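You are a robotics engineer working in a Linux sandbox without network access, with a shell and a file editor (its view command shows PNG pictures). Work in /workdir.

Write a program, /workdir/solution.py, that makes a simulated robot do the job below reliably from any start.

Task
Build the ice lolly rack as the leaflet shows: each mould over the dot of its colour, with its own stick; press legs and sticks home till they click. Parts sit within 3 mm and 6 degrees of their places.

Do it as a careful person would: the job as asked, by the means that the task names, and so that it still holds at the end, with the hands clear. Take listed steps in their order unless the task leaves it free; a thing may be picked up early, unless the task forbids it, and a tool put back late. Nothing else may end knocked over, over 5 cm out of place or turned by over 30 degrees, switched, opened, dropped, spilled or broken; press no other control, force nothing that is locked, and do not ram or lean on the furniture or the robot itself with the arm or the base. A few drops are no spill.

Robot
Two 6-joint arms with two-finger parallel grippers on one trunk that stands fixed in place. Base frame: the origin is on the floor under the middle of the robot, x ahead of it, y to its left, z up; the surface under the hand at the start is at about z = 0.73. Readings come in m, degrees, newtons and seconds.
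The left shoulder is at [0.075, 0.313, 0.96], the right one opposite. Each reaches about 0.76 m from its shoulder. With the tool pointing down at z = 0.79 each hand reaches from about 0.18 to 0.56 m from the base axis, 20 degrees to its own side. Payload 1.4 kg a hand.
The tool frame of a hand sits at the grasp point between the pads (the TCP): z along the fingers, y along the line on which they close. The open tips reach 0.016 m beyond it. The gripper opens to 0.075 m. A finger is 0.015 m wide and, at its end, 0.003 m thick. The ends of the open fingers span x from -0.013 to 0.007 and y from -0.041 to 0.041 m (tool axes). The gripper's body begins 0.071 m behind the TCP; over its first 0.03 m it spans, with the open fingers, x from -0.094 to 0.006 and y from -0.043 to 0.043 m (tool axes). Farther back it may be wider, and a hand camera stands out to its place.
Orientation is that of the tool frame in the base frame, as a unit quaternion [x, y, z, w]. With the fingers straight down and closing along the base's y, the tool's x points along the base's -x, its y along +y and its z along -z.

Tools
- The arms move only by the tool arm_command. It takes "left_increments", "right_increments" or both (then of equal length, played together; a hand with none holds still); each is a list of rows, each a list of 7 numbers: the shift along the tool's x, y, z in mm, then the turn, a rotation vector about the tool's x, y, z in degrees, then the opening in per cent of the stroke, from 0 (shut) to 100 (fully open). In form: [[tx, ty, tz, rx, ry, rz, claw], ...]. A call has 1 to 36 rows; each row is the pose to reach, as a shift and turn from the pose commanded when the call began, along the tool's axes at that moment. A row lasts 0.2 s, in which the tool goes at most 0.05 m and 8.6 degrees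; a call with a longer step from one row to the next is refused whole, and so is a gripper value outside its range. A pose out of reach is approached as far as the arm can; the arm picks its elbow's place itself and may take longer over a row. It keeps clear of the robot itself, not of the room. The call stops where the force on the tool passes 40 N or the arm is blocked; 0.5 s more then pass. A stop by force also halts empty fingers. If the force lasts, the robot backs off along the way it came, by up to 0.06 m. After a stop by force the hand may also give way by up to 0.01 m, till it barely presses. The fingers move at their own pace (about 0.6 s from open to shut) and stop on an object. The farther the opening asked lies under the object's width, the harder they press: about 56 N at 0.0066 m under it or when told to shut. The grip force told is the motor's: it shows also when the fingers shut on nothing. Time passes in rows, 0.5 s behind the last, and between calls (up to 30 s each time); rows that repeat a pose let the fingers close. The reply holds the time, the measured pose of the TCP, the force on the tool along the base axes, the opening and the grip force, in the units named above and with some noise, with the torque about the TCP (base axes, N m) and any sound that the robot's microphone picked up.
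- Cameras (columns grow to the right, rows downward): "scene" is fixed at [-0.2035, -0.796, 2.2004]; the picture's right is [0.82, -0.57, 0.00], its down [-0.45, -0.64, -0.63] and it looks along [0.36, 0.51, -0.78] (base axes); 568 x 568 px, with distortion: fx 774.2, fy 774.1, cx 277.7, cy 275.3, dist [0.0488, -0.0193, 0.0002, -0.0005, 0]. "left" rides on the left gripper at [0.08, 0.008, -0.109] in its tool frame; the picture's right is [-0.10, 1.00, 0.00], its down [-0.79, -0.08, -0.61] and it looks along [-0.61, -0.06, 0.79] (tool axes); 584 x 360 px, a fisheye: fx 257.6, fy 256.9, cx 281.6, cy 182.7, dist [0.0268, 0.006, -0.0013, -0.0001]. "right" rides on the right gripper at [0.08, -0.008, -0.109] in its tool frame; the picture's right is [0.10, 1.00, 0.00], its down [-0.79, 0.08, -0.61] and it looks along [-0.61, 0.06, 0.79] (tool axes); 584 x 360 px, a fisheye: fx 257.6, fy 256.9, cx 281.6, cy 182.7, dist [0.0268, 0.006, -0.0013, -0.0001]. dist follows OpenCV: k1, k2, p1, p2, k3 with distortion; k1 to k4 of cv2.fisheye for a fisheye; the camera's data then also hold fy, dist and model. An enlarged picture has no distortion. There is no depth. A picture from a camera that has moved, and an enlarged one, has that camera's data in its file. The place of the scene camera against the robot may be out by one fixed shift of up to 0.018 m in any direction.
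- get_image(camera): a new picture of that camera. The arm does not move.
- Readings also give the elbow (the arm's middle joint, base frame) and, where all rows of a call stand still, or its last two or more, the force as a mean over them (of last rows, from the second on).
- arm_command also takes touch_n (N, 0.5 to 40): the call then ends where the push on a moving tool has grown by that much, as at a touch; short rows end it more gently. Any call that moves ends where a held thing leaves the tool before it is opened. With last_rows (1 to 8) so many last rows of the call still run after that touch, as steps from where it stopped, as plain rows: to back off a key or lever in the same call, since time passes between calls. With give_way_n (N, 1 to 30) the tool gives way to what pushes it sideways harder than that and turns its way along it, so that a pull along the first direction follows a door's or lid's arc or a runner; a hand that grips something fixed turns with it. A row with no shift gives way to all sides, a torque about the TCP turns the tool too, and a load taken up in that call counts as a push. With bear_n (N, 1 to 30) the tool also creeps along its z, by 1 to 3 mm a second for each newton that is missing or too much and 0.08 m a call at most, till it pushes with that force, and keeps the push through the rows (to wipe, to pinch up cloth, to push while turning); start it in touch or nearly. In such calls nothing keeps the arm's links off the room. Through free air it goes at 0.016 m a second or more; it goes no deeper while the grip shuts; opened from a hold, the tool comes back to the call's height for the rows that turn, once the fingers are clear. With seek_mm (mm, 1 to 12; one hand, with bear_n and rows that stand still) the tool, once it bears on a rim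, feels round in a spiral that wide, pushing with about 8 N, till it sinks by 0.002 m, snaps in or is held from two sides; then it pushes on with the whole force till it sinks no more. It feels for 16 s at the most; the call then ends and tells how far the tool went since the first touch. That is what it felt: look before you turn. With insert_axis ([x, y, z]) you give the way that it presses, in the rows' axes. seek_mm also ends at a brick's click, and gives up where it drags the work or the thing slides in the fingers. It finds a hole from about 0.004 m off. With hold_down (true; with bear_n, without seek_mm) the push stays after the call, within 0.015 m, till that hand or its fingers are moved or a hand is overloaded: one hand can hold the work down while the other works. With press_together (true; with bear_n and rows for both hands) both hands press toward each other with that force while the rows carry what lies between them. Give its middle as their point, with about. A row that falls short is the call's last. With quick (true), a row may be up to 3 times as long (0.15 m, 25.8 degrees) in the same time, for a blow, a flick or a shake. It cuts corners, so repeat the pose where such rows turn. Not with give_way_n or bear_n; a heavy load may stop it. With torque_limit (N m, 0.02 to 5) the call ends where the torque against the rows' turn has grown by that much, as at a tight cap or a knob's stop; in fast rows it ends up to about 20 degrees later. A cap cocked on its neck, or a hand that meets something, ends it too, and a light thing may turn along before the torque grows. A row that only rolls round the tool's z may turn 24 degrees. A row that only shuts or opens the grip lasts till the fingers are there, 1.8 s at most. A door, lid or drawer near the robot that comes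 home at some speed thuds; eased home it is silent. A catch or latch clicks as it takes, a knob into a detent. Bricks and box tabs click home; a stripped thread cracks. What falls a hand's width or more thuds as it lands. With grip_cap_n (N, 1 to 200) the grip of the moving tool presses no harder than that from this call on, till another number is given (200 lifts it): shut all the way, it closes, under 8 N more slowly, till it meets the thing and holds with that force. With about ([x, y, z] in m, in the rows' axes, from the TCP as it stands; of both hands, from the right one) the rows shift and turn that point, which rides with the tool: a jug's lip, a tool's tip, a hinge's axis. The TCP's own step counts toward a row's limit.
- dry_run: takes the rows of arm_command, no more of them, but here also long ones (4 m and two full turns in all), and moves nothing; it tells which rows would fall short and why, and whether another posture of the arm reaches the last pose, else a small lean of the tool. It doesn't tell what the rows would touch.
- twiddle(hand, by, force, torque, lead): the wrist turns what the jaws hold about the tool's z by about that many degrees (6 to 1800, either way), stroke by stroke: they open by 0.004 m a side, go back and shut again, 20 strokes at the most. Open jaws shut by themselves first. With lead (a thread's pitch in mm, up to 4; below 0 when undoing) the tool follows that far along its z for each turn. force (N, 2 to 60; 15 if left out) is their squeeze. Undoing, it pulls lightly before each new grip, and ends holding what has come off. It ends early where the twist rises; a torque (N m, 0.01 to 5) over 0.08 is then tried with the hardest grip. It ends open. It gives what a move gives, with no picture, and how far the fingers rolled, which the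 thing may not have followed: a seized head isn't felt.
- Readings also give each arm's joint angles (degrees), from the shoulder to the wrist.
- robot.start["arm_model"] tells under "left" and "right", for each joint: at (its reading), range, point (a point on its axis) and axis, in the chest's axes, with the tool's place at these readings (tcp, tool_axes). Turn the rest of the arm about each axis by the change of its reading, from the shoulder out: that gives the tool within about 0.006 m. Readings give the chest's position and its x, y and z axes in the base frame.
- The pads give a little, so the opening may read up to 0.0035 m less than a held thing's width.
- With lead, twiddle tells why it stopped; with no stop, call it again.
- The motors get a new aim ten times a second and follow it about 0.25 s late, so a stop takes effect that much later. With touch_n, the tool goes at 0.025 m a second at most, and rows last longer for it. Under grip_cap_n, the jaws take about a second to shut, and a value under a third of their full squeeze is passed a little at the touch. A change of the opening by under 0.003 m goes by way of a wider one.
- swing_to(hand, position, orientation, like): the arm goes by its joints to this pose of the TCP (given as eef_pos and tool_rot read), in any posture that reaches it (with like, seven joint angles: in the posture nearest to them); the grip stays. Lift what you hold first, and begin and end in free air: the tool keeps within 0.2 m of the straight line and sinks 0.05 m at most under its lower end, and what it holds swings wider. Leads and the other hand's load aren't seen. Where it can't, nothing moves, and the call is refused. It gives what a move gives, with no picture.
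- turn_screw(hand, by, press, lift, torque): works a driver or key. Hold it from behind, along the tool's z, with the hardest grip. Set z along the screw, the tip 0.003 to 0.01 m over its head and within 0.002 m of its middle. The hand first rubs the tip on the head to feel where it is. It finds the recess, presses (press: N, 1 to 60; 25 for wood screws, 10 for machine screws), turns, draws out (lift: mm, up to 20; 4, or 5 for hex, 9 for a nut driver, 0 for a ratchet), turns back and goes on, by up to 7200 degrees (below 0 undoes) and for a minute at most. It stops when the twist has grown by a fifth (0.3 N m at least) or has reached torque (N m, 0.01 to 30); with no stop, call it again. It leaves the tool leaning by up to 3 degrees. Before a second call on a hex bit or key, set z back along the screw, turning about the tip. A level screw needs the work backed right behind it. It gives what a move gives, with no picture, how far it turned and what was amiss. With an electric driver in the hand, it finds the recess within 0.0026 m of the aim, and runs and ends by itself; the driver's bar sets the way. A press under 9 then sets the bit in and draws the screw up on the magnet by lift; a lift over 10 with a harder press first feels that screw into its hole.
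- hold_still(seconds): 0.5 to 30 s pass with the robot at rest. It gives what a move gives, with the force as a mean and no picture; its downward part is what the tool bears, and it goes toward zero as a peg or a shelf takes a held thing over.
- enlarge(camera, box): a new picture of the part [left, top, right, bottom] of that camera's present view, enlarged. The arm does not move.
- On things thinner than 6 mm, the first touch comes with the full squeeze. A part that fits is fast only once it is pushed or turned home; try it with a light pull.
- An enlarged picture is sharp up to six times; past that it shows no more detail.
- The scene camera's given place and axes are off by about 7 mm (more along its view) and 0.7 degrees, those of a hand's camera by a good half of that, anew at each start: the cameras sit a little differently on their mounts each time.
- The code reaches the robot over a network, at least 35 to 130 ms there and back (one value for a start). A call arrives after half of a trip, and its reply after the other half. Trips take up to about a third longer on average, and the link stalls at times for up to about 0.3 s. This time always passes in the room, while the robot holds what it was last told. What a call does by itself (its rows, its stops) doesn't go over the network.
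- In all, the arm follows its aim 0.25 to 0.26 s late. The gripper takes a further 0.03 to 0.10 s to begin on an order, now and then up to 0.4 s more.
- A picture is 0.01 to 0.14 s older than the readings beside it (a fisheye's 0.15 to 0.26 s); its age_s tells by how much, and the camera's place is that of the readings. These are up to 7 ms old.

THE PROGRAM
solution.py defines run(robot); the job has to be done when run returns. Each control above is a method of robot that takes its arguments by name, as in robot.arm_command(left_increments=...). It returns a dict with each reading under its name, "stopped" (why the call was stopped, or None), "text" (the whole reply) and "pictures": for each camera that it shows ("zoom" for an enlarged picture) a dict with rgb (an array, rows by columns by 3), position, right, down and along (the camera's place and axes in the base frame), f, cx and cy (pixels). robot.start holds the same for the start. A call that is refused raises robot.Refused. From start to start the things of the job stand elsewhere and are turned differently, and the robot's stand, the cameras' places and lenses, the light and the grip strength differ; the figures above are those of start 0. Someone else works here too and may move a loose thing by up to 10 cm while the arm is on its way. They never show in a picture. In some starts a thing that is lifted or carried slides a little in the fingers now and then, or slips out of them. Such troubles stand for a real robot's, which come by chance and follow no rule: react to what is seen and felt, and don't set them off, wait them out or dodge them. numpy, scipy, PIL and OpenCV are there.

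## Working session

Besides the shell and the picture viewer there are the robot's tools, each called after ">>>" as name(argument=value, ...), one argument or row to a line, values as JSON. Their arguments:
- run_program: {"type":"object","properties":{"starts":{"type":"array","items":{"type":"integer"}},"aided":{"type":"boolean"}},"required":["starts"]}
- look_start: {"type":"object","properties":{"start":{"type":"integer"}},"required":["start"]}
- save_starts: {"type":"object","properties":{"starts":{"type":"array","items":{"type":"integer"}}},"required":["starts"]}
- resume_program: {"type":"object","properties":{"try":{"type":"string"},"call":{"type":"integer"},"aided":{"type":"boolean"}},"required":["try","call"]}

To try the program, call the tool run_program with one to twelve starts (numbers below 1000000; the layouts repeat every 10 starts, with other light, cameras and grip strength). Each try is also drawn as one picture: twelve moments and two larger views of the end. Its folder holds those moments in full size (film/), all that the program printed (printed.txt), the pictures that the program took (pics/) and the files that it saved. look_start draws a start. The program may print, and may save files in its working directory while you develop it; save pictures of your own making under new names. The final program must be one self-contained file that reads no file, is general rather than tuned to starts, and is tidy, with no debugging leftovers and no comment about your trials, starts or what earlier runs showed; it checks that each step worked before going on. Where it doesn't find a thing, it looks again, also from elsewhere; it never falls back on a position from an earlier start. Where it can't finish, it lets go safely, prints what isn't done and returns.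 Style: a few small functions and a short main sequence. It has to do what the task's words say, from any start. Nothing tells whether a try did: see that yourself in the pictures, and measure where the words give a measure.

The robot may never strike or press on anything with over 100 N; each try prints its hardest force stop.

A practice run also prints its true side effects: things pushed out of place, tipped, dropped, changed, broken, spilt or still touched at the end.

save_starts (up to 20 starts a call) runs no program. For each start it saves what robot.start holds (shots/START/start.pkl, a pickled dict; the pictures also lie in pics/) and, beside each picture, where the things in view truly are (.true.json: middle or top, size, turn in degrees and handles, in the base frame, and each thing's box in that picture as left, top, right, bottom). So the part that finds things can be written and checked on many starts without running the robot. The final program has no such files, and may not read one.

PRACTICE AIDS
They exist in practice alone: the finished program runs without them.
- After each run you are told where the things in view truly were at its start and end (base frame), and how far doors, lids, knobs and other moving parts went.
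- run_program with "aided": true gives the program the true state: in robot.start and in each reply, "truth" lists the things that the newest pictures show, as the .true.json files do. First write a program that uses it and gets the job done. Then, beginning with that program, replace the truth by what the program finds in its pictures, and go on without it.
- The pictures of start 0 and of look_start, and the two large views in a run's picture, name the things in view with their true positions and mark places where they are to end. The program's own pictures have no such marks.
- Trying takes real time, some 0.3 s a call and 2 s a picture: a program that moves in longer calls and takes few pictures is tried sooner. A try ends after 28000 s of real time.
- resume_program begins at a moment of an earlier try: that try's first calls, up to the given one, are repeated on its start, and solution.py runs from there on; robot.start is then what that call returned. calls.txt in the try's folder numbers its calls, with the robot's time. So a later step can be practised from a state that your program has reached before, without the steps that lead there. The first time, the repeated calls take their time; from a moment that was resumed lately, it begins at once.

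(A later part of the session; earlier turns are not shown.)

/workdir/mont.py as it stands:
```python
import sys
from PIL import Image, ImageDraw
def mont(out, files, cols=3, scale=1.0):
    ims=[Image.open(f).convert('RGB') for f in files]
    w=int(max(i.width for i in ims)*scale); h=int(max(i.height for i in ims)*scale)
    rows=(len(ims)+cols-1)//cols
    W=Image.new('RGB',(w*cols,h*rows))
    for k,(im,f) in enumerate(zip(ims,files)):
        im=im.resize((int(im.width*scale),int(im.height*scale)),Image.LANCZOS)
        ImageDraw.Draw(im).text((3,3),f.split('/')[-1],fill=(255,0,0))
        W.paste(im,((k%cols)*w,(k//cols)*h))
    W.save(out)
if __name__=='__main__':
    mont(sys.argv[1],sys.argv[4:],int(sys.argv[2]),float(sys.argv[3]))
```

```bash
cd /workdir && cat > lg.sh <<'EOF'
#!/bin/bash
# lg.sh run from to : compact log
awk -v a=$2 -v b=$3 '{n=substr($1,2)+0; if(n>=a&&n<=b){$2="";$3="";$4=""; print}}' runs/$1/log.txt | sed -E 's/np.float64//g; s/([0-9]\.[0-9]{2})[0-9]+/\1/g; s/ +/ /g' | awk '{k=$0; sub(/\[[0-9][0-9][0-9]\]$/,"",k); if(k!=p) print; p=k}' | cut -c1-${4:-130}
EOF
chmod +x lg.sh; ./lg.sh 019_start22 278 360; echo; ./lg.sh 019_start24 347 430; echo;  ./lg.sh 019_start25 268 390
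```

```text
#278 sits leg 0.79 [-0.53 -0.38 2.21 0.02 -0.17 0.32] [025]
#278 ===== plate 0
#287 inspect 0.93 [026]
#287 try right 0.46 [ 1. 0. -1.35 -5.68 165.08 1.94 1.66]
#291 pre-grasp 0.95 [ 0.41 1.09 -1.84 0.01 0.37 -0.11] [027]
#294 gripped [ 0.14 0.57 0.12 -0.03 0.01 0.16] 0.05 0.05
#295 own right 0.03 pass None
#303 watch 0.89 [ 0.54 1.02 -0.52 -2.02 0.21 -1.28] 0.05 [028]
#303 onto 0.81 [-0.7 -0.49 -1.23 0. -0.03 -0.19] [030]
#304 over [-3.71 -4.91 19.32] [ 6.62 -4.56 0.07] [2.2, 0.9, -0.2]
#305 low [-2.94 -4.39 14.84] [ 6.75 -5.02 0.17] [0.4, 0.5, 1.2]
#306 feel [0. 0.] [-1.89 -1.86 6.64] [ 6.99 -4.3 0.25] [-1.3, -1.5, 1.5] heard: pop
#307 over 2 [-4.14 -2.09 27.55] [ 4.15 -5.33 0.61] [6.7, 2.6, 1.7] heard: popheard: pop
#308 low [-4.16 3.47 24.7 ] [ 3.68 -5.71 0.93] [2.1, 0.6, 1.2] heard: popheard: pop
#309 feel [ 0. -0.] [-4.54 -7.51 4.84] [-0.18 -4.97 0.26] [0.0, 0.4, 3.0] heard: popheard: pop
#310 upright [-2.64 -7.97 4.59] [-0.11 -0.77 0.52] [-1.6, -0.9, -0.2] heard: popheard: pop
#311 press 3 [-1.21 -8.23 4.31] [-0.13 -0.42 0.57] [-0.8, -0.9, 1.8] heard: popheard: pop
#312 press 5 [-1.21 -4.83 3.21] [ 0.58 -0.23 0.7 ] [-6.6, -3.6, 3.4] heard: popheard: pop
#313 relaxed [-1.03 -4.53 3.47] [ 0.75 -0.01 0.86] [-1.8, -1.0, -0.4] heard: popheard: pop
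#321 watch 0.87 [ 0.86 -2.1 -0.26 0.6 0.94 1.46] 0.05 [032]
#321 onto 0.79 [ 1.41 -3.03 -0.1 -0.02 -0.03 0.06] [034]
#322 over [-4.29 3.1 18.26] [-6.97 -4.42 0.08] [7.9, 4.6, -0.4]
#323 low [-1.05 7.7 17.54] [-5.77 -5.26 0.17] [2.2, 0.7, 1.5]
#324 feel [ 0. -0.] [-1.98 2.96 12. ] [-6.38 -4.88 0.11] [0.8, 1.2, 2.4]
#325 feel [ 0.7 -0.7] [-1.78 -1.44 8.89] [-7.34 -4.7 -0.07] [-1.7, -0.3, 2.1]
#326 over 2 [-4.7 1. 25.75] [-3.44 -5.75 -0.54] [1.3, 1.2, 2.1]
#327 low [-4.01 0.08 22.89] [-2.18 -6.38 -0.41] [0.5, 1.5, 4.1] heard: snap
#328 feel [0. 0.] [-3.48 -0.18 20.11] [-1.09 -5.69 -0.3 ] [0.7, 0.1, 6.2] heard: snap
#329 feel [0.7 0.7] [-3.41 0.77 18.68] [-0.59 -5.23 -0.13] [-3.4, -0.8, 5.1] heard: snap
#330 feel [1.4 1.4] [ 0.51 3.54 17.91] [ 0. -5.83 0.34] [-2.2, -1.4, 5.7] heard: snap
#331 feel [2. 2.] [ 1.18 4.93 17.43] [ 0.23 -6.05 0.48] [-2.2, -0.3, 5.1] heard: snap
#332 relaxed [ 0.94 4.86 17.83] [ 0.41 -6.26 0.37] [-1.5, -0.4, 0.1] heard: snapheard: pop
#336 sits plate 0.07 [ 0.43 -0.1 0.69 -0.53 0.16 -0.24] [036]
#348 find rack 0.70 [037]
#354 sits plate 0.21 [ 2.09 -0.92 0.06 -0.19 0.83 0.58] [038]
#354 TROUBLE the plate does not sit in its place
#354 ===== plate 1

#347 sits leg 0.83 [-0.13 0.3 1.61 0.06 0.09 0.33] [040]
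#347 ===== plate 0
#356 inspect 0.95 [041]
#356 try left 0.62 [ 1. 1. -1.63 -2.71 219.08 -0.04 2.3 ]
#363 pre-grasp 0.96 [-2.61 -1.72 0.43 -0.06 0.88 -0.31] [042]
#366 gripped [ 1.23 -0.26 0.09 0.18 0.29 0.02] 0.05 0.05
#367 own left 0.18 pass None
#375 watch 0.80 [-0.94 -2.85 -0.94 0.68 0.01 -2.47] 0.05 [043]
#375 onto 0.77 [-1.89 0.28 1.33 -0.01 0.02 0.45] [045]
#376 over [-3.57 -1.28 15.47] [ 7.58 -4.48 0.13] [2.8, -1.2, -1.2]
#377 low [-4.28 -1.4 6.15] [ 7.47 -4.77 0.16] [0.9, 0.0, -0.8] heard: pop
#378 feel [0. 0.] [-4.17 3.45 1.51] [ 8.32 -3.93 0.32] [-2.8, 0.8, 0.8] heard: pop
#379 over 2 [-8.37 2.07 18.47] [ 3.68 -4.75 0.39] [-1.4, -1.3, -0.4] heard: pop
#380 low [-7.89 2.87 15.9 ] [ 2.45 -5.3 0.74] [0.6, -0.5, 1.1] heard: pop
#381 feel [ 0. -0.] [-7.92 2.08 10.12] [ 0.85 -4.15 0.29] [-2.3, 0.1, 2.5] heard: popheard: pop
#382 upright [-5.57 2.89 8.42] [ 0.97 -0.8 0.48] [-2.2, -0.6, 1.4] heard: popheard: pop
#383 press 3 [-4.51 2.47 8.38] [ 0.65 -0.45 0.31] [-6.0, 1.9, 0.8] heard: popheard: pop
#384 press 5 [-4.08 2.09 9. ] [ 0.31 -0.32 0.22] [0.7, -0.5, 3.1] heard: popheard: pop
#385 relaxed [-3.64 1.57 8.72] [ 0.34 -0.18 0.03] [1.0, -0.2, -0.7] heard: popheard: popheard: snap
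#393 watch 0.67 [ 0.25 1.2 -0.24 0.2 2.05 0.77] 0.05 [047]
#393 onto 0.78 [ 1.35 0.78 -1.19 -0. 0.02 -0.04] [049]
#394 over [ 3.03 4.2 22.22] [-6.59 4.78 0.01] [-0.3, 0.0, 0.1]
#395 low [ 4.42 4.91 15.28] [-6.5 4.65 0.25] [8.5, -2.2, 1.1]
#396 feel [-0. -0.] [2.55 1.75 8.71] [-6.75 4.47 0.22] [5.6, -1.6, 2.3] heard: pop
#397 over 2 [ 9.06 4.07 25.09] [-3.54 4.93 0.93] [-2.2, 1.5, 1.0] heard: popheard: snap
#398 low [10.95 -2.02 24.92] [-3.17 3.93 0.43] [-1.5, 0.5, 1.4] heard: popheard: snap
#399 feel [-0. 0.] [ 9.43 -0.98 21.58] [-2.45 3.87 0.19] [5.0, -2.0, 4.5] heard: popheard: snapheard: pop
#400 feel [-0.7 0.7] [ 8.53 0.28 19.96] [-1.84 4.01 0.31] [-1.7, 0.4, 3.4] heard: popheard: snapheard: pop
#401 feel [-1.4 1.4] [ 6.3 0.28 19.24] [-1.55 4.06 -0.06] [-1.8, -1.4, 3.8] heard: popheard: snapheard: popheard: snap
#402 feel [-2. 2.] [ 4.63 1.49 19.71] [-1.52 4.14 -0.27] [9.2, -3.0, 5.1] heard: popheard: snapheard: popheard: snapheard: pop
#403 feel [-2. -1.5] [-4.29 -4.37 20.46] [-1.72 4.78 -1.45] [-0.1, 0.8, 4.2] heard: popheard: snapheard: popheard: snapheard: pop
#404 relaxed [ 0.99 -4.44 17.51] [-1.82 4.55 -1.54] [-2.6, 0.8, -1.2] heard: popheard: snapheard: popheard: snapheard: pop
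#408 sits plate 0.05 [ 0.85 0.06 0.41 -0.68 0.4 0.24] [051]
#419 find rack 0.80 [052]
#425 sits plate 0.14 [ 2.79 1.72 -1.52 -0.06 -0.51 0. ] [053]
#425 TROUBLE the plate does not sit in its place
#425 ===== plate 1

#268 sits leg 0.84 [-0.05 -0.12 1.26 0.24 -0.02 -0.01] [021]
#268 ===== plate 0
#277 inspect 0.99 [022]
#277 try left 0.53 [ 1. 1. 0.65 -4.03 195.67 -3.47 1.85]
#284 pre-grasp 0.90 [ 0.39 -0.38 -1.13 0.13 0.07 -0.21] [023]
#288 gripped [ 0.82 0.53 -0.64 -0.21 0.01 -0.17] 0.05 0.05
#289 own left 0.10 pass None
#297 watch 0.82 [ 0.75 -0.73 -1.01 3.24 -0.28 -2.03] 0.05 [024]
#297 onto 0.82 [-0.59 0.45 0.94 0. 0.01 0. ] [026]
#298 over [-5.59 4.06 18.27] [-6.23 -4.18 0. ] [0.9, -2.3, 0.1]
#299 low [-6. 5.05 13.54] [-6.44 -4.36 0.15] [0.9, 0.0, 1.1]
#300 feel [ 0. -0.] [-5.67 2.6 8.7 ] [-6.6 -4.1 0.2] [-2.5, 1.8, 2.0]
#301 over 2 [-9.01 4.12 25.43] [-3.59 -5.28 -0.53] [-0.2, 1.6, 1.1]
#302 low [-8.07 -1.4 22.27] [-2.89 -5.55 -0.93] [-0.4, 0.6, 1.0] heard: pop
#303 feel [0. 0.] [-6.16 0.09 18.3 ] [-1.8 -5.67 -0.5 ] [-5.8, 6.7, 2.8] heard: popheard: snap
#304 feel [0.7 0.7] [-3.91 1.09 17.97] [-1.58 -5.73 -0.08] [2.1, -1.1, 4.7] heard: popheard: snap
#305 feel [1.4 1.4] [ 5.2 6.44 17.87] [-0.96 -6.85 1.03] [-0.1, -0.8, 4.5] heard: popheard: snapheard: pop
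#306 relaxed [ 1.58 8.35 14.23] [-0.35 -6.47 1.09] [-0.5, 0.4, -0.8] heard: popheard: snapheard: pop
#310 sits plate 0.03 [ 0.37 -0.48 0.61 0.09 0.85 0.11] [028]
#321 find rack 0.57 [029]
#327 sits plate 0.66 [-0.67 -2.81 8.07 1.75 -2.1 -0.97] [030]
#327 TROUBLE the plate does not sit in its place
#327 ===== plate 1
#336 inspect 0.93 [031]
#336 try right 0.50 [ 1. 0. 1.2 -11.74 153.35 -0.62 -1. ]
#341 pre-grasp 0.85 [ 0.84 -1.23 -0.2 -0.05 -0.16 -0.33] [032]
#344 gripped [-0.64 0.05 -1.22 -0.11 -0.04 -0.04] 0.05 0.05
#345 own right 0.08 pass None
#353 watch 0.87 [-0.75 -0.79 0.04 0.46 0.05 0.91] 0.05 [033]
#353 onto 0.76 [ 0.42 -0.31 -1.01 0.04 -0.01 -0.06] [035]
#354 over [-5.69 -4.35 18.9 ] [ 6.31 -4.44 -0.17] [1.2, 1.3, -0.3]
#355 low [-2.99 -4.34 15.47] [ 6.54 -5.41 -0.38] [2.0, 1.3, 2.7]
#356 feel [0. 0.] [-3.21 -1.66 9.25] [ 6.37 -4.76 -0.07] [-4.4, -2.6, 2.2]
#357 over 2 [-4.65 -3.68 25.12] [ 3.31 -5.29 0.18] [-5.9, -4.3, 2.4]
#358 low [-4.31 3.78 25.59] [ 3.27 -6.06 0.87] [3.2, 1.0, 2.1]
#359 feel [ 0. -0.] [-2.37 4.48 23.54] [ 2.83 -5.9 0.56] [-1.1, -1.0, 4.7]
#360 feel [ 0.7 -0.7] [-0.92 4.03 23.45] [ 2.78 -5.87 0.18] [-0.9, 0.2, 5.3]
#361 feel [ 1.4 -1.4] [ 2.33 1.37 23.3 ] [ 2.35 -6.01 -0.29] [-3.2, -0.5, 4.6]
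#362 relaxed [ 0.38 1.22 18.02] [ 2.1 -5.9 -0.18] [-3.3, -0.9, -0.5]
#370 watch 0.87 [-3.26 0.27 0.85 -0.29 1.95 -0.69] 0.05 [037]
#370 onto 0.74 [0.99 1.73 0.57 0.05 0. 0.15] [039]
#371 over [-4.37 2.31 17.16] [-6.97 -4.58 0.31] [1.3, 0.5, -0.6]
#372 low [-0.88 6.96 16.28] [-5.81 -5.69 0.35] [2.0, 0.9, 0.2]
#373 feel [ 0. -0.] [ 1.19 4.25 14.32] [-6.12 -5.61 0.13] [-1.1, -0.6, 2.8]
#374 feel [ 0.7 -0.7] [ 3.56 -1.21 9.69] [-6.96 -5.45 -0.15] [-0.1, 0.9, 2.3]
#375 over 2 [-1.29 -0.05 16.75] [-3.78 -4.43 -0.19] [2.3, 1.4, -1.1]
#376 low [-2.8 -2.8 10.44] [-2.28 -4.22 -0.76] [3.0, 2.1, -0.1]
#377 feel [0. 0.] [-2.9 -2.36 8.82] [-1.58 -3.83 -0.41] [-1.0, 0.1, 2.9]
#378 upright [ 0.25 -6.11 4.79] [-1.48 -1.21 -0.38] [-2.2, -0.8, 0.4]
#379 press 3 [ 0.58 -6.69 2.93] [-0.61 -0.28 -0.21] [0.6, 0.9, 1.9]
#380 press 5 [ 0.61 -6.38 2.15] [-0.49 -0.14 -0.25] [-2.3, -0.4, 4.7]
#381 relaxed [ 0.38 -6.15 2.28] [-0.38 -0.09 -0.23] [3.8, 3.3, -1.9]
#385 sits plate 0.52 [-0.36 0.59 1.71 -0.54 -0. -1.06] [041]
#385 ===== green mould 0
```

```bash
cd /workdir && for s in 22 23 24 25 26 27 29; do echo "--- $s"; awk '/===== leg/{p=1} /===== plate|===== trial/{p=0} p' runs/019_start$s/log.txt | grep -E "watch|upright|press|relaxed|sits|feel|try" | awk '{$2="";$3="";$4=""; print}' | sed -E 's/([0-9]\.[0-9])[0-9]+/\1/g; s/ +/ /g; s/heard: //g; s/\[[0-9]{3}\]$//' | uniq | cut -c1-110; done | head -190
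```

```text
--- 22
#206 try left 0.3 [ 0. 0. -6. 36. 176.7 0. 0. ]
#222 watch 0.9 [-0.3 0.0 -1.6 -0.4 0.1 -0.4] 0.0 
#225 feel [0. 0.] [-1.9 -2.4 13.6] [-8.4 5.0 0.1] [-2.3, 0.9, 5.5]
#226 feel [0.7 0.7] [-1.6 -1.1 13.3] [-8.3 5.0 -0.1] [-2.2, 0.4, 5.0]
#227 feel [1.4 1.4] [ 1.8 2.4 10.1] [-7.4 4.5 0.1] [-1.8, -1.7, 1.8]
#228 feel [2. 2.] [1.4 1.8 6.3] [-7.5 4.6 0.1] [-0.1, -2.5, 2.0]
#229 upright [ 0.1 -0.0 3.7] [-0.7 0.5 -0.0] [1.9, -0.7, 1.2]
#230 press 4 [ 0.7 -0.1 2.7] [-0.3 -0.0 -0.2] [3.6, -2.1, 4.1] snap
#231 relaxed [1.2 0.3 3.1] [-0.3 -0.1 -0.1] [1.5, -1.3, 0.6] snap
#235 sits leg 0.7 [ 0.5 -0.1 1.3 -0.0 -0.0 -0.0] 
#244 try right 0.6 [ 1. 0. -10.2 33.3 151.8 3.7 1.1]
#266 watch 0.8 [ 0.8 0.4 -0.1 -3.8 0.3 -1.6] 0.0 
#269 feel [0. 0.] [-0.5 -0.4 12.9 ] [-7.7 4.6 0.0] [-1.8, -0.9, 3.5]
#270 feel [0.7 0.7] [-1.6 0.2 5.4] [-8.0 5.2 0.2] [-2.2, -0.8, 0.1]
#271 upright [-0.5 -0.9 3.1] [-0.5 -0.0 -0.1] [5.6, 0.8, -1.0]
#272 press 4 [-0.7 -0.6 2.8] [-0.4 -0.1 0.2] [-1.2, 0.2, 3.0]
#273 press 8 [-0.4 -0.6 1.8] [-0.3 -0.2 0.2] [2.6, 0.6, 7.7] snap
#274 relaxed [-1. -0.0 2.1] [-0.3 -0.2 0.2] [4.4, 0.1, -0.9] snap
#278 sits leg 0.7 [-0.5 -0.3 2.2 0.0 -0.1 0.3] 
--- 23
#204 try left 0.3 [ 1. 0. -2.4 29.8 176.3 -0.5 -3.2]
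#223 watch 0.8 [1.6 2.7 0.7 1. 2.7 2.3] 0.0 
#226 feel [0. 0.] [-0.3 -1.3 12.1] [-8.2 4.8 -0.0] [-2.3, 0.6, 4.1]
#227 feel [0.7 0.7] [ 0.6 0.3 12.1] [-7.9 4.9 -0.1] [-2.9, -0.1, 4.2]
#228 feel [1.4 1.4] [0.2 2.1 7.0] [-7.5 5.0 -0.0] [-2.6, -1.1, 1.9]
#229 upright [-0.6 0.3 2.8] [-0.6 0.5 -0.2] [2.6, -0.9, 1.5]
#230 press 4 [-0.1 -0.2 2.0] [-0.4 0.2 -0.1] [2.5, -0.2, 3.3] snap
#231 relaxed [-0.6 0.5 1.9] [-0.2 0.4 0.0] [-1.3, -0.2, -0.2] snappop
#235 sits leg 0.6 [ 0.6 0.0 1.6 -0.2 0.5 -0.0] 
#244 try left 0.5 [ 0. 0. 2. 33. 146.0 0. 0. ]
#261 watch 0.6 [-0.2 -2.5 2.8 -0.5 0.6 -3.0] 0.0 
#264 feel [0. 0.] [-0.9 -3.6 12.6] [-8.3 4.6 0.0] [-1.1, -1.3, 4.7]
#265 feel [0.7 0.7] [ 0.2 -2.7 12.1] [-8.1 4.8 -0.0] [-1.8, 0.0, 4.3]
#266 feel [1.4 1.4] [ 0.1 -2.6 12.0] [-8.2 4.8 -0.2] [-0.9, -3.4, 5.0]
#267 feel [2. 2.] [ 0.1 -1.8 12.0] [-8.1 4.7 -0.2] [1.2, -5.3, 4.5]
#268 feel [ 2. -1.5] [-0.0 -1.3 11.4] [-8.0 4.7 -0.0] [-4.1, 2.1, 3.9]
#269 feel [2.5 2.5] [-0.0 -0.0 11.1] [-7.8 4.9 -0.1] [-2.5, -2.3, 3.1]
#270 relaxed [-0.6 -1.2 10.5] [-8.0 4.8 -0.1] [-0.3, -1.5, 0.4]
#279 watch 0.5 [ 0.5 -1.8 4.0 0.7 0.2 -1.2] 0.0 
#282 feel [-0. 0.] [ 4.7 -1.4 10.3] [-8.4 -6. 0.0] [-5.1, 5.1, 3.5]
#283 feel [-0.7 0.7] [ 2.5 -0.9 10.7 ] [-8.2 -5.5 0.1] [1.3, -2.1, 3.3]
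#284 feel [-1.4 1.4] [ 0.3 1.6 10.6] [-7.6 -5.1 -0.0] [-0.2, 0.4, 4.5]
#285 feel [-2. 2.] [-0.9 3.9 10.1] [-7.1 -4.7 -0.1] [1.7, -3.1, 6.1]
#286 feel [-2. -1.5] [-6.4 -5.0 9.8] [-8.5 -3.9 -1.1] [0.4, 2.7, 2.7]
#287 relaxed [-5.6 -4.5 9.9] [-8.6 -4.2 -1.1] [-3.1, 4.5, 1.7]
#295 watch 0.7 [-2.2 3.2 -2.8 -0.9 -1.5 4.0] 0.0 
#298 feel [-0. -0.] [ 3.6 0.9 11.5] [ 7.8 -5.5 0.1] [0.6, -0.5, 4.1]
#299 feel [-0.7 -0.7] [ 2.8 0.6 11.0] [ 8.0 -5.5 0.1] [0.1, 1.2, 3.3]
#300 feel [-1.4 -1.4] [ 2.4 0.3 11.1] [ 8.1 -5.6 0.0] [0.1, 3.8, 2.2]
#301 feel [-2. -2.] [-0.8 1.0 4.5] [ 8.1 -4.6 -0.0] [-3.0, 10.0, 3.1]
#302 upright [0.8 2.5 2.4 ] [ 0.8 -0.4 0.4] [1.0, -1.7, 0.7] snap
#303 relaxed [0.8 2.6 2.2] [ 0.7 -0.3 0.4] [0.2, 0.1, -0.4] snap
#307 sits leg 0.6 [-0.1 0.5 1.5 -0.1 -0.2 0.0] 
--- 24
#280 try left 0.3 [ 0. 1. 10. 25. 186.4 0. 0. ]
#296 watch 0.7 [-0.5 2.6 0.0 0.5 0.5 -0.6] 0.0 
#299 feel [-0. -0.] [ 3.0 3.7 10.0] [ 8.6 -5.4 0.1] [1.8, 1.1, 2.4]
#300 feel [-0.7 -0.7] [2.8 3.2 9.7] [ 8.5 -5.6 0.1] [1.8, 0.8, 3.0]
#301 feel [-1.4 -1.4] [-0.3 3.3 6.1] [ 8.6 -5.0 0.0] [2.3, 1.4, 1.9]
#302 upright [-0.3 5.2 1.7] [ 0.8 -0.1 0.2] [-0.9, 0.7, 0.2]
#303 press 4 [-0.8 4.4 0.3] [-0.0 0.0 0.2] [-10.7, 3.6, 5.2] snap
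#304 relaxed [-0.2 5.0 0.8 ] [-0.1 -0.0 0.3] [-1.6, 0.4, -0.8] snap
#308 sits leg 0.7 [-0.9 3.2 0.3 -0.4 -0.1 0.2] 
#316 try right 0.6 [ 1. 0. -2.5 29.1 130.9 4.7 2.9]
#335 watch 0.8 [-4.5 0.9 -1.1 -3.4 0.0 -2.3] 0.0 
#338 feel [0. 0.] [-0.4 -1.5 12.7] [-7.6 4.8 -0.3] [-1.8, -0.8, 3.3]
#339 feel [0.7 0.7] [ 0.4 0.3 12.7 ] [-7.4 4.7 0.0] [-2.4, -0.7, 3.3]
#340 feel [1.4 1.4] [-0.6 1.3 4.9] [-7.5 4.9 0.2] [-1.2, -2.4, 0.1]
#341 upright [ 0.6 -0.1 2.6] [-0.5 0.2 -0.2] [2.3, 1.3, 0.8]
#342 press 4 [ 0.7 -0.2 1.3] [-0.3 -0.0 0.1] [0.4, 0.8, 2.2] snap
#343 relaxed [ 0.6 -0.3 1.6] [-0.4 -0.1 0.0] [0.0, 0.2, -0.2] snap
#347 sits leg 0.8 [-0.1 0.3 1.6 0.0 0.0 0.3] 
--- 25
#191 try left 0.3 [ 1. 1. -2.5 26.1 180.6 0.5 2.7]
#203 watch 0.5 [-0.3 0.3 -0.7 -0.1 0.7 -2.5] 0.0 
#206 feel [0. 0.] [-0.6 -2.6 12.8] [-8.1 4.6 0.2] [2.0, -2.1, 4.4]
#207 feel [0.7 0.7] [ 1.5 -0.0 12.0] [-7.9 4.6 0.2 ] [-1.3, 0.0, 3.4]
#208 feel [1.4 1.4] [0.7 1.4 5. ] [-7.4 4.7 0.0] [5.5, -4.7, 0.7]
#209 upright [ 0.2 -0.3 3.0] [-0.6 0.4 0.0] [2.9, -0.6, 0.1]
#210 press 4 [-0.1 -0.7 1.4] [-0.4 0.2 0.0] [-0.5, -0.2, 3.4] snap
#211 relaxed [0.0 0.0 1.6 ] [-0.2 0.1 0.2] [-1.7, -0.1, -0.4] snappop
#215 sits leg 0 [-0. 0. 0. 0. 0. -0.] 
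#231 sits leg 0.7 [ 0.9 -0.2 1.8 0.7 0.0 0.0] 
#238 try right 0.6 [ 1. 0. 0.6 24.8 130.8 3.5 2.9]
#258 watch 0.8 [-0.0 -0. -0.7 -3.6 1.2 -3.0] 0.0 
#261 feel [0. 0.] [-0.7 -0.5 5.2] [-7.8 4.9 0.1] [1.0, -1.2, 2.5]
#262 upright [ 0.2 -1.1 3.1] [-0.3 0.3 -0.2] [1.1, 0.1, 0.9]
#263 press 4 [ 0.7 -1.2 2.4] [-0.1 -0.0 0.3] [0.9, 1.5, 4.1] snap
#264 relaxed [ 0.6 -1.5 2.2] [-0.2 -0.0 0.2] [0.4, 0.9, 0.8] snap
#268 sits leg 0.8 [-0.0 -0.1 1.2 0.2 -0.0 -0.0] 
--- 26
#187 try left 0.3 [ 0. 1. -2. 31. 180.1 0. 0. ]
#202 watch 0.8 [ 0.2 0.6 3.6 -0.8 -3.9 0.6 ] 0.0 
#205 feel [-0. 0.] [ 4.0 -2.5 13.2] [-8.8 -5.5 0.2] [0.1, -0.1, 5.6]
#206 feel [-0.7 0.7] [ 2.2 -3.2 12.9] [-8.5 -5.4 0.1] [-3.6, 0.7, 5.5]
#207 feel [-1.4 1.4] [-1.0 1.8 8.7] [-7.4 -4.6 0.1] [1.5, -1.0, 3.1]
#208 upright [-1.0 1.5 4.2] [-0.1 0.0 0.1] [-1.3, 0.0, -0.6]
#209 press 4 [0.4 1.5 2.1] [-0.3 -0.2 0.3 ] [2.9, -1.9, 3.5] snap
#210 relaxed [-0.0 1.8 2.1] [-0.2 -0.1 0.2] [1.0, -0.6, 0.8] snap
#214 sits leg 0.6 [-0.2 0.1 2.0 -0.1 -0.2 0.1] 
#222 try left 0.5 [ 1. 1. -1.1 29.2 214.3 -2.3 -3.6]
#236 watch 0.4 [-0.9 1.1 -0.9 3.6 -1.6 6.8] 0.0 
#243 watch 0.4 [-0.1 1.9 -1.8 0.4 -0.5 2.4] 0.0 
#246 feel [0. 0.] [-0.9 -5.1 14.0] [-8.4 4.5 0.0] [-0.7, 1.1, 4.0]
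#247 feel [0.7 0.7] [ 3.4 -2.5 14.0] [-8.7 4.3 -0.2 ] [-2.7, 0.3, 3.1]
#248 feel [1.4 1.4] [ 3.8 -2.1 13.9] [-8.7 4.4 0.2] [2.2, -2.3, 4.4]
#249 feel [2. 2.] [ 3.8 -1.4 13.7] [-8.3 4.4 0. ] [-3.3, 0.2, 3.6]
#250 feel [ 2. -1.5] [ 3.0 -2.2 13.6] [-8.8 4.3 0.0] [-0.8, -0.3, 3.7]
#251 feel [2.5 2.5] [ 4.0 -0.3 13.4] [-8.2 4.4 0.0] [-3.1, -0.4, 4.9]
#252 relaxed [ 1.5 -0.2 12.9] [-8.1 4.6 -0.1 ] [-2.1, 1.9, 0.2]
#261 watch 0.3 [ 1.8 1.0 -0.5 0.9 -1.2 -0.4] 0.0 
#269 watch 0.5 [ 0.1 0.1 2.5 1.1 -6.7 -4.6] 0.0 
#272 feel [0. 0.] [-3.8 -4.4 12.2] [-8.5 5.2 -0.2] [-1.9, 0.1, 3.1]
#273 feel [0.7 0.7] [-2.4 -3.5 12.1 ] [-8.3 5.1 -0.2] [-2.8, 1.4, 3.7]
#274 feel [1.4 1.4] [ 1.7 -2.2 11.9] [-8.1 4.6 -0.1] [-7.8, 3.1, 3.9]
#275 feel [2. 2.] [10.8 2.4 12.0] [-8.0 3.0 0.5] [-1.7, 0.1, 3.6]
#276 relaxed [ 8.7 2.0 11.9] [-7.8 3.3 0.5] [-1.4, -0.2, -0.2]
#287 watch 0.3 [ 1.9 1.2 -2.2 1.0 4.8 4.3] 0.0 
--- 27
#256 try left 0.3 [ 1. 0. 3.6 28.9 178.4 -0.6 4.5]
#271 watch 0.5 [ 0.3 0.4 -0.5 0.5 0.2 -4.3] 0.0 
#274 feel [0. 0.] [-1.4 -2.4 12.1] [-8.2 4.7 0.2] [-1.7, 0.3, 5.1]
#275 feel [0.7 0.7] [0.2 0.5 4.8] [-7.9 5.0 0.0] [-0.2, -0.6, 0.7]
#276 upright [-0.3 -0.1 2.6] [-0.4 0.4 -0.2 ] [-0.6, 0.4, 1.0]
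#277 press 4 [-0.0 -0.0 0.9] [-0.2 0.1 -0.0] [-0.9, 0.8, 3.7] snap
#278 relaxed [0.5 0.6 1.4] [-0.0 0. 0.0] [-1.0, -0.6, -0.1] snap
#282 sits leg 0 [0. 0. 0. 0. 0. 0.] 
#298 sits leg 0.6 [-0.3 0.9 1.9 -0.4 0.1 -0.0] 
#305 try left 0.5 [ 1. 1. -0.6 27.1 211.6 1.9 3.0]
#322 watch 0.4 [-7.9 -3.4 -0.6 0.6 -4.3 -7.3] 0.0 
#329 watch 0.4 [-0.1 0.5 -0.8 -1.2 -0.0 -1.4] 0.0 
#332 feel [0. 0.] [-1.3 -4.8 13.3] [-8.7 5.1 -0.4] [-2.4, 2.2, 3.8]
#333 feel [0.7 0.7] [ 0.9 -3.5 13.3] [-8.7 4.6 -0.2] [2.5, -2.6, 4.8]
#334 feel [1.4 1.4] [ 2.1 -2.1 12.6 ] [-8.1 4.5 -0.0] [-2.5, 0.9, 4.6]
#335 feel [2. 2.] [ 2.6 -2.1 13.0] [-8.4 4.4 0.1] [-0.6, -1.2, 5.9]
#336 feel [ 2. -1.5] [ 1.9 -2.2 12.6] [-8.2 4.6 0.1] [-3.8, 2.6, 4.1]
#337 feel [2.5 2.5] [ 2.3 -1.9 12.9] [-8.4 4.5 -0.0] [-2.5, -0.5, 4.3]
#338 relaxed [ 1.4 -2.6 13.3] [-8.2 4.6 -0.1] [0.6, -0.6, -0.7]
#346 watch 0.4 [-2.9 -1.1 0.5 0.3 -2.8 -3.6] 0.0 
#349 feel [-0. 0.] [ 6.2 -5.9 12.6] [-9.1 -6.1 0.0] [-2.0, 1.8, 3.9]
#350 feel [-0.7 0.7] [ 3.4 -7.0 12.4] [-9.3 -5.8 -0.3] [0.3, 0.5, 2.1]
#351 feel [-1.4 1.4] [ 2.0 -6.6 11.9] [-9.5 -5.5 -0.4] [-0.2, -0.3, 3.1]
#352 feel [-2. 2.] [-1.4 -6.8 11.7] [-9.2 -4.9 -0.6] [0.1, -0.8, 3.2]
#353 feel [-2. -1.5] [-5.2 -7.4 10.2 ] [-9.1 -4.1 -0.4] [0.1, 1.8, 2.6]
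#354 relaxed [-4.2 -6.3 10.2] [-8.8 -4.1 -0.0] [-2.3, 2.4, -0.2]
#362 watch 0.4 [ 3.7 1.4 -1.1 -0.7 3.2 2.2] 0.0 
#365 feel [-0. -0.] [ 3.4 -0.5 10.4] [ 7.8 -5.7 -0.0] [-1.4, 2.0, 3.2]
#366 feel [-0.7 -0.7] [ 2.7 -0.9 10.9] [ 8.1 -5.5 0.1] [-0.3, 1.7, 3.3]
#367 feel [-1.4 -1.4] [ 2.7 -1.2 10.7] [ 7.9 -5.7 -0.0] [-1.0, 3.7, 3.1]
#368 feel [-2. -2.] [ 1.7 -1.6 11.1] [ 7.8 -5.4 -0.1] [3.0, -0.3, 3.8]
#369 feel [-2. 1.5] [-2.4 -0.3 4.8] [ 7.9 -4.6 -0.2] [0.8, 0.1, 2.2]
#370 upright [-0.8 0.4 3.3] [ 0.5 -0.6 0.1] [-0.4, -0.5, 2.1]
#371 press 4 [-1.6 0.1 1.8] [ 0.0 0.1 -0.0] [0.9, -1.2, 3.5] snap
#372 relaxed [-1.7 0.0 2.3] [0.1 0.2 0.1] [-1.7, 2.2, -0.1] snap
#376 sits leg 0.4 [-2.0 -0.0 1.4 -0.3 -0.3 -0.1] 
--- 29
#231 try left 0.3 [ 0. 0. -1. 31. 187.3 0. 0. ]
#247 watch 0.9 [-0.4 1.8 -0.8 -0.4 -0.0 -0.1] 0.0 
#250 feel [0. 0.] [-0.8 -3.2 12.7] [-8.6 5.0 0.0] [-2.3, 0.2, 4.6]
#251 feel [0.7 0.7] [-0.8 -2.1 12.6] [-8.4 5.0 -0.0] [-1.7, -0.8, 5.3]
#252 feel [1.4 1.4] [2.3 1.3 4.5] [-7.6 4.2 -0.0] [-1.5, -1.3, 0.9]
#253 upright [1.5 0.8 2.9] [-0.3 0.2 -0.0] [1.2, -0.5, 1.5]
#254 press 4 [2.4 1.0 1.7] [ 0.1 -0.3 0.0] [1.9, -1.9, 5.2] snap
#255 relaxed [1.0 1.1 2.0] [ 0.3 -0.2 0.0] [0.3, 0.1, -0.2] snap
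#259 sits leg 0.6 [ 1.3 -0.3 1.6 0.3 -0.2 0.0] 
#267 try right 0.4 [ 1. 0. -1.5 19.8 155.2 2.0 2.9]
#287 watch 0.9 [ 0.2 -1.2 -1.6 -1.9 -0.1 -2.1] 0.0 
#290 feel [0. 0.] [-0.8 -1.6 12.5] [-8.1 5.3 -0.1] [-1.6, -1.4, 4.5]
#291 feel [0.7 0.7] [-0.2 0.5 10.8] [-7.6 5.0 -0.2] [-0.5, -1.2, 1.8]
#292 feel [1.4 1.4] [-1.2 0.0 4.5] [-7.9 5.4 0.0] [-1.9, -2.5, 1.7]
#293 upright [-0.2 -0.5 3.2] [-0.5 0.2 -0.0] [1.1, 1.2, 0.8]
#294 press 4 [-0.2 -0.4 2.7] [-0.2 0.1 -0.1] [-0.4, 0.4, 3.7]
#295 press 8 [0.2 0.0 1.8] [ 0.0 0.2 -0. ] [2.1, 1.0, 6.3] snap
#296 relaxed [ 0.1 -0.4 2.9] [-0.2 0.6 0.0] [-1.0, 1.4, 0.3] snappop
#300 sits leg 0.6 [-0.1 -0.4 2.6 -0.0 0.0 0.4] 
```

```bash
cd /workdir && python3 mont.py v/m.png 3 0.85 runs/019_start22/n018.jpg runs/019_start22/n025.jpg runs/019_start24/n040.jpg runs/019_start25/n014.jpg runs/019_start25/n021.jpg runs/019_start29/n031.jpg; ls runs/019_start25/film
```

```text
00_0s.png
01_43s.png
02_66s.png
03_107s.png
04_160s.png
05_252s.png
06_316s.png
07_445s.png
08_620s.png
09_807s.png
10_895s.png
11_995s.png
```

View /workdir/v/m.png

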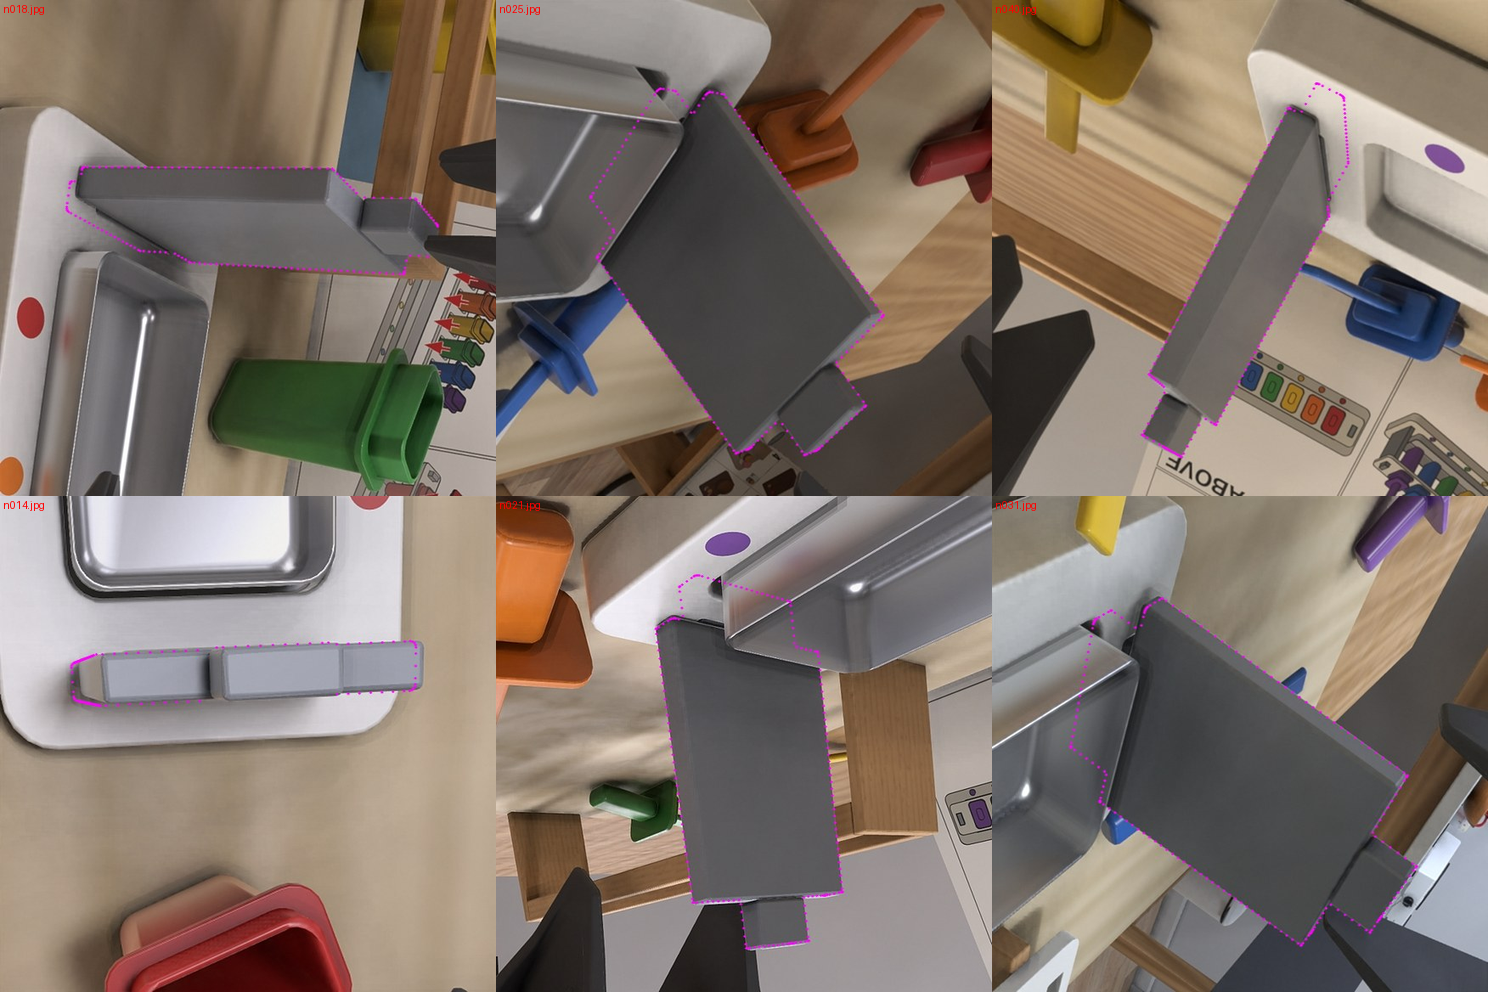

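View /workdir/runs/019_start25/film.png

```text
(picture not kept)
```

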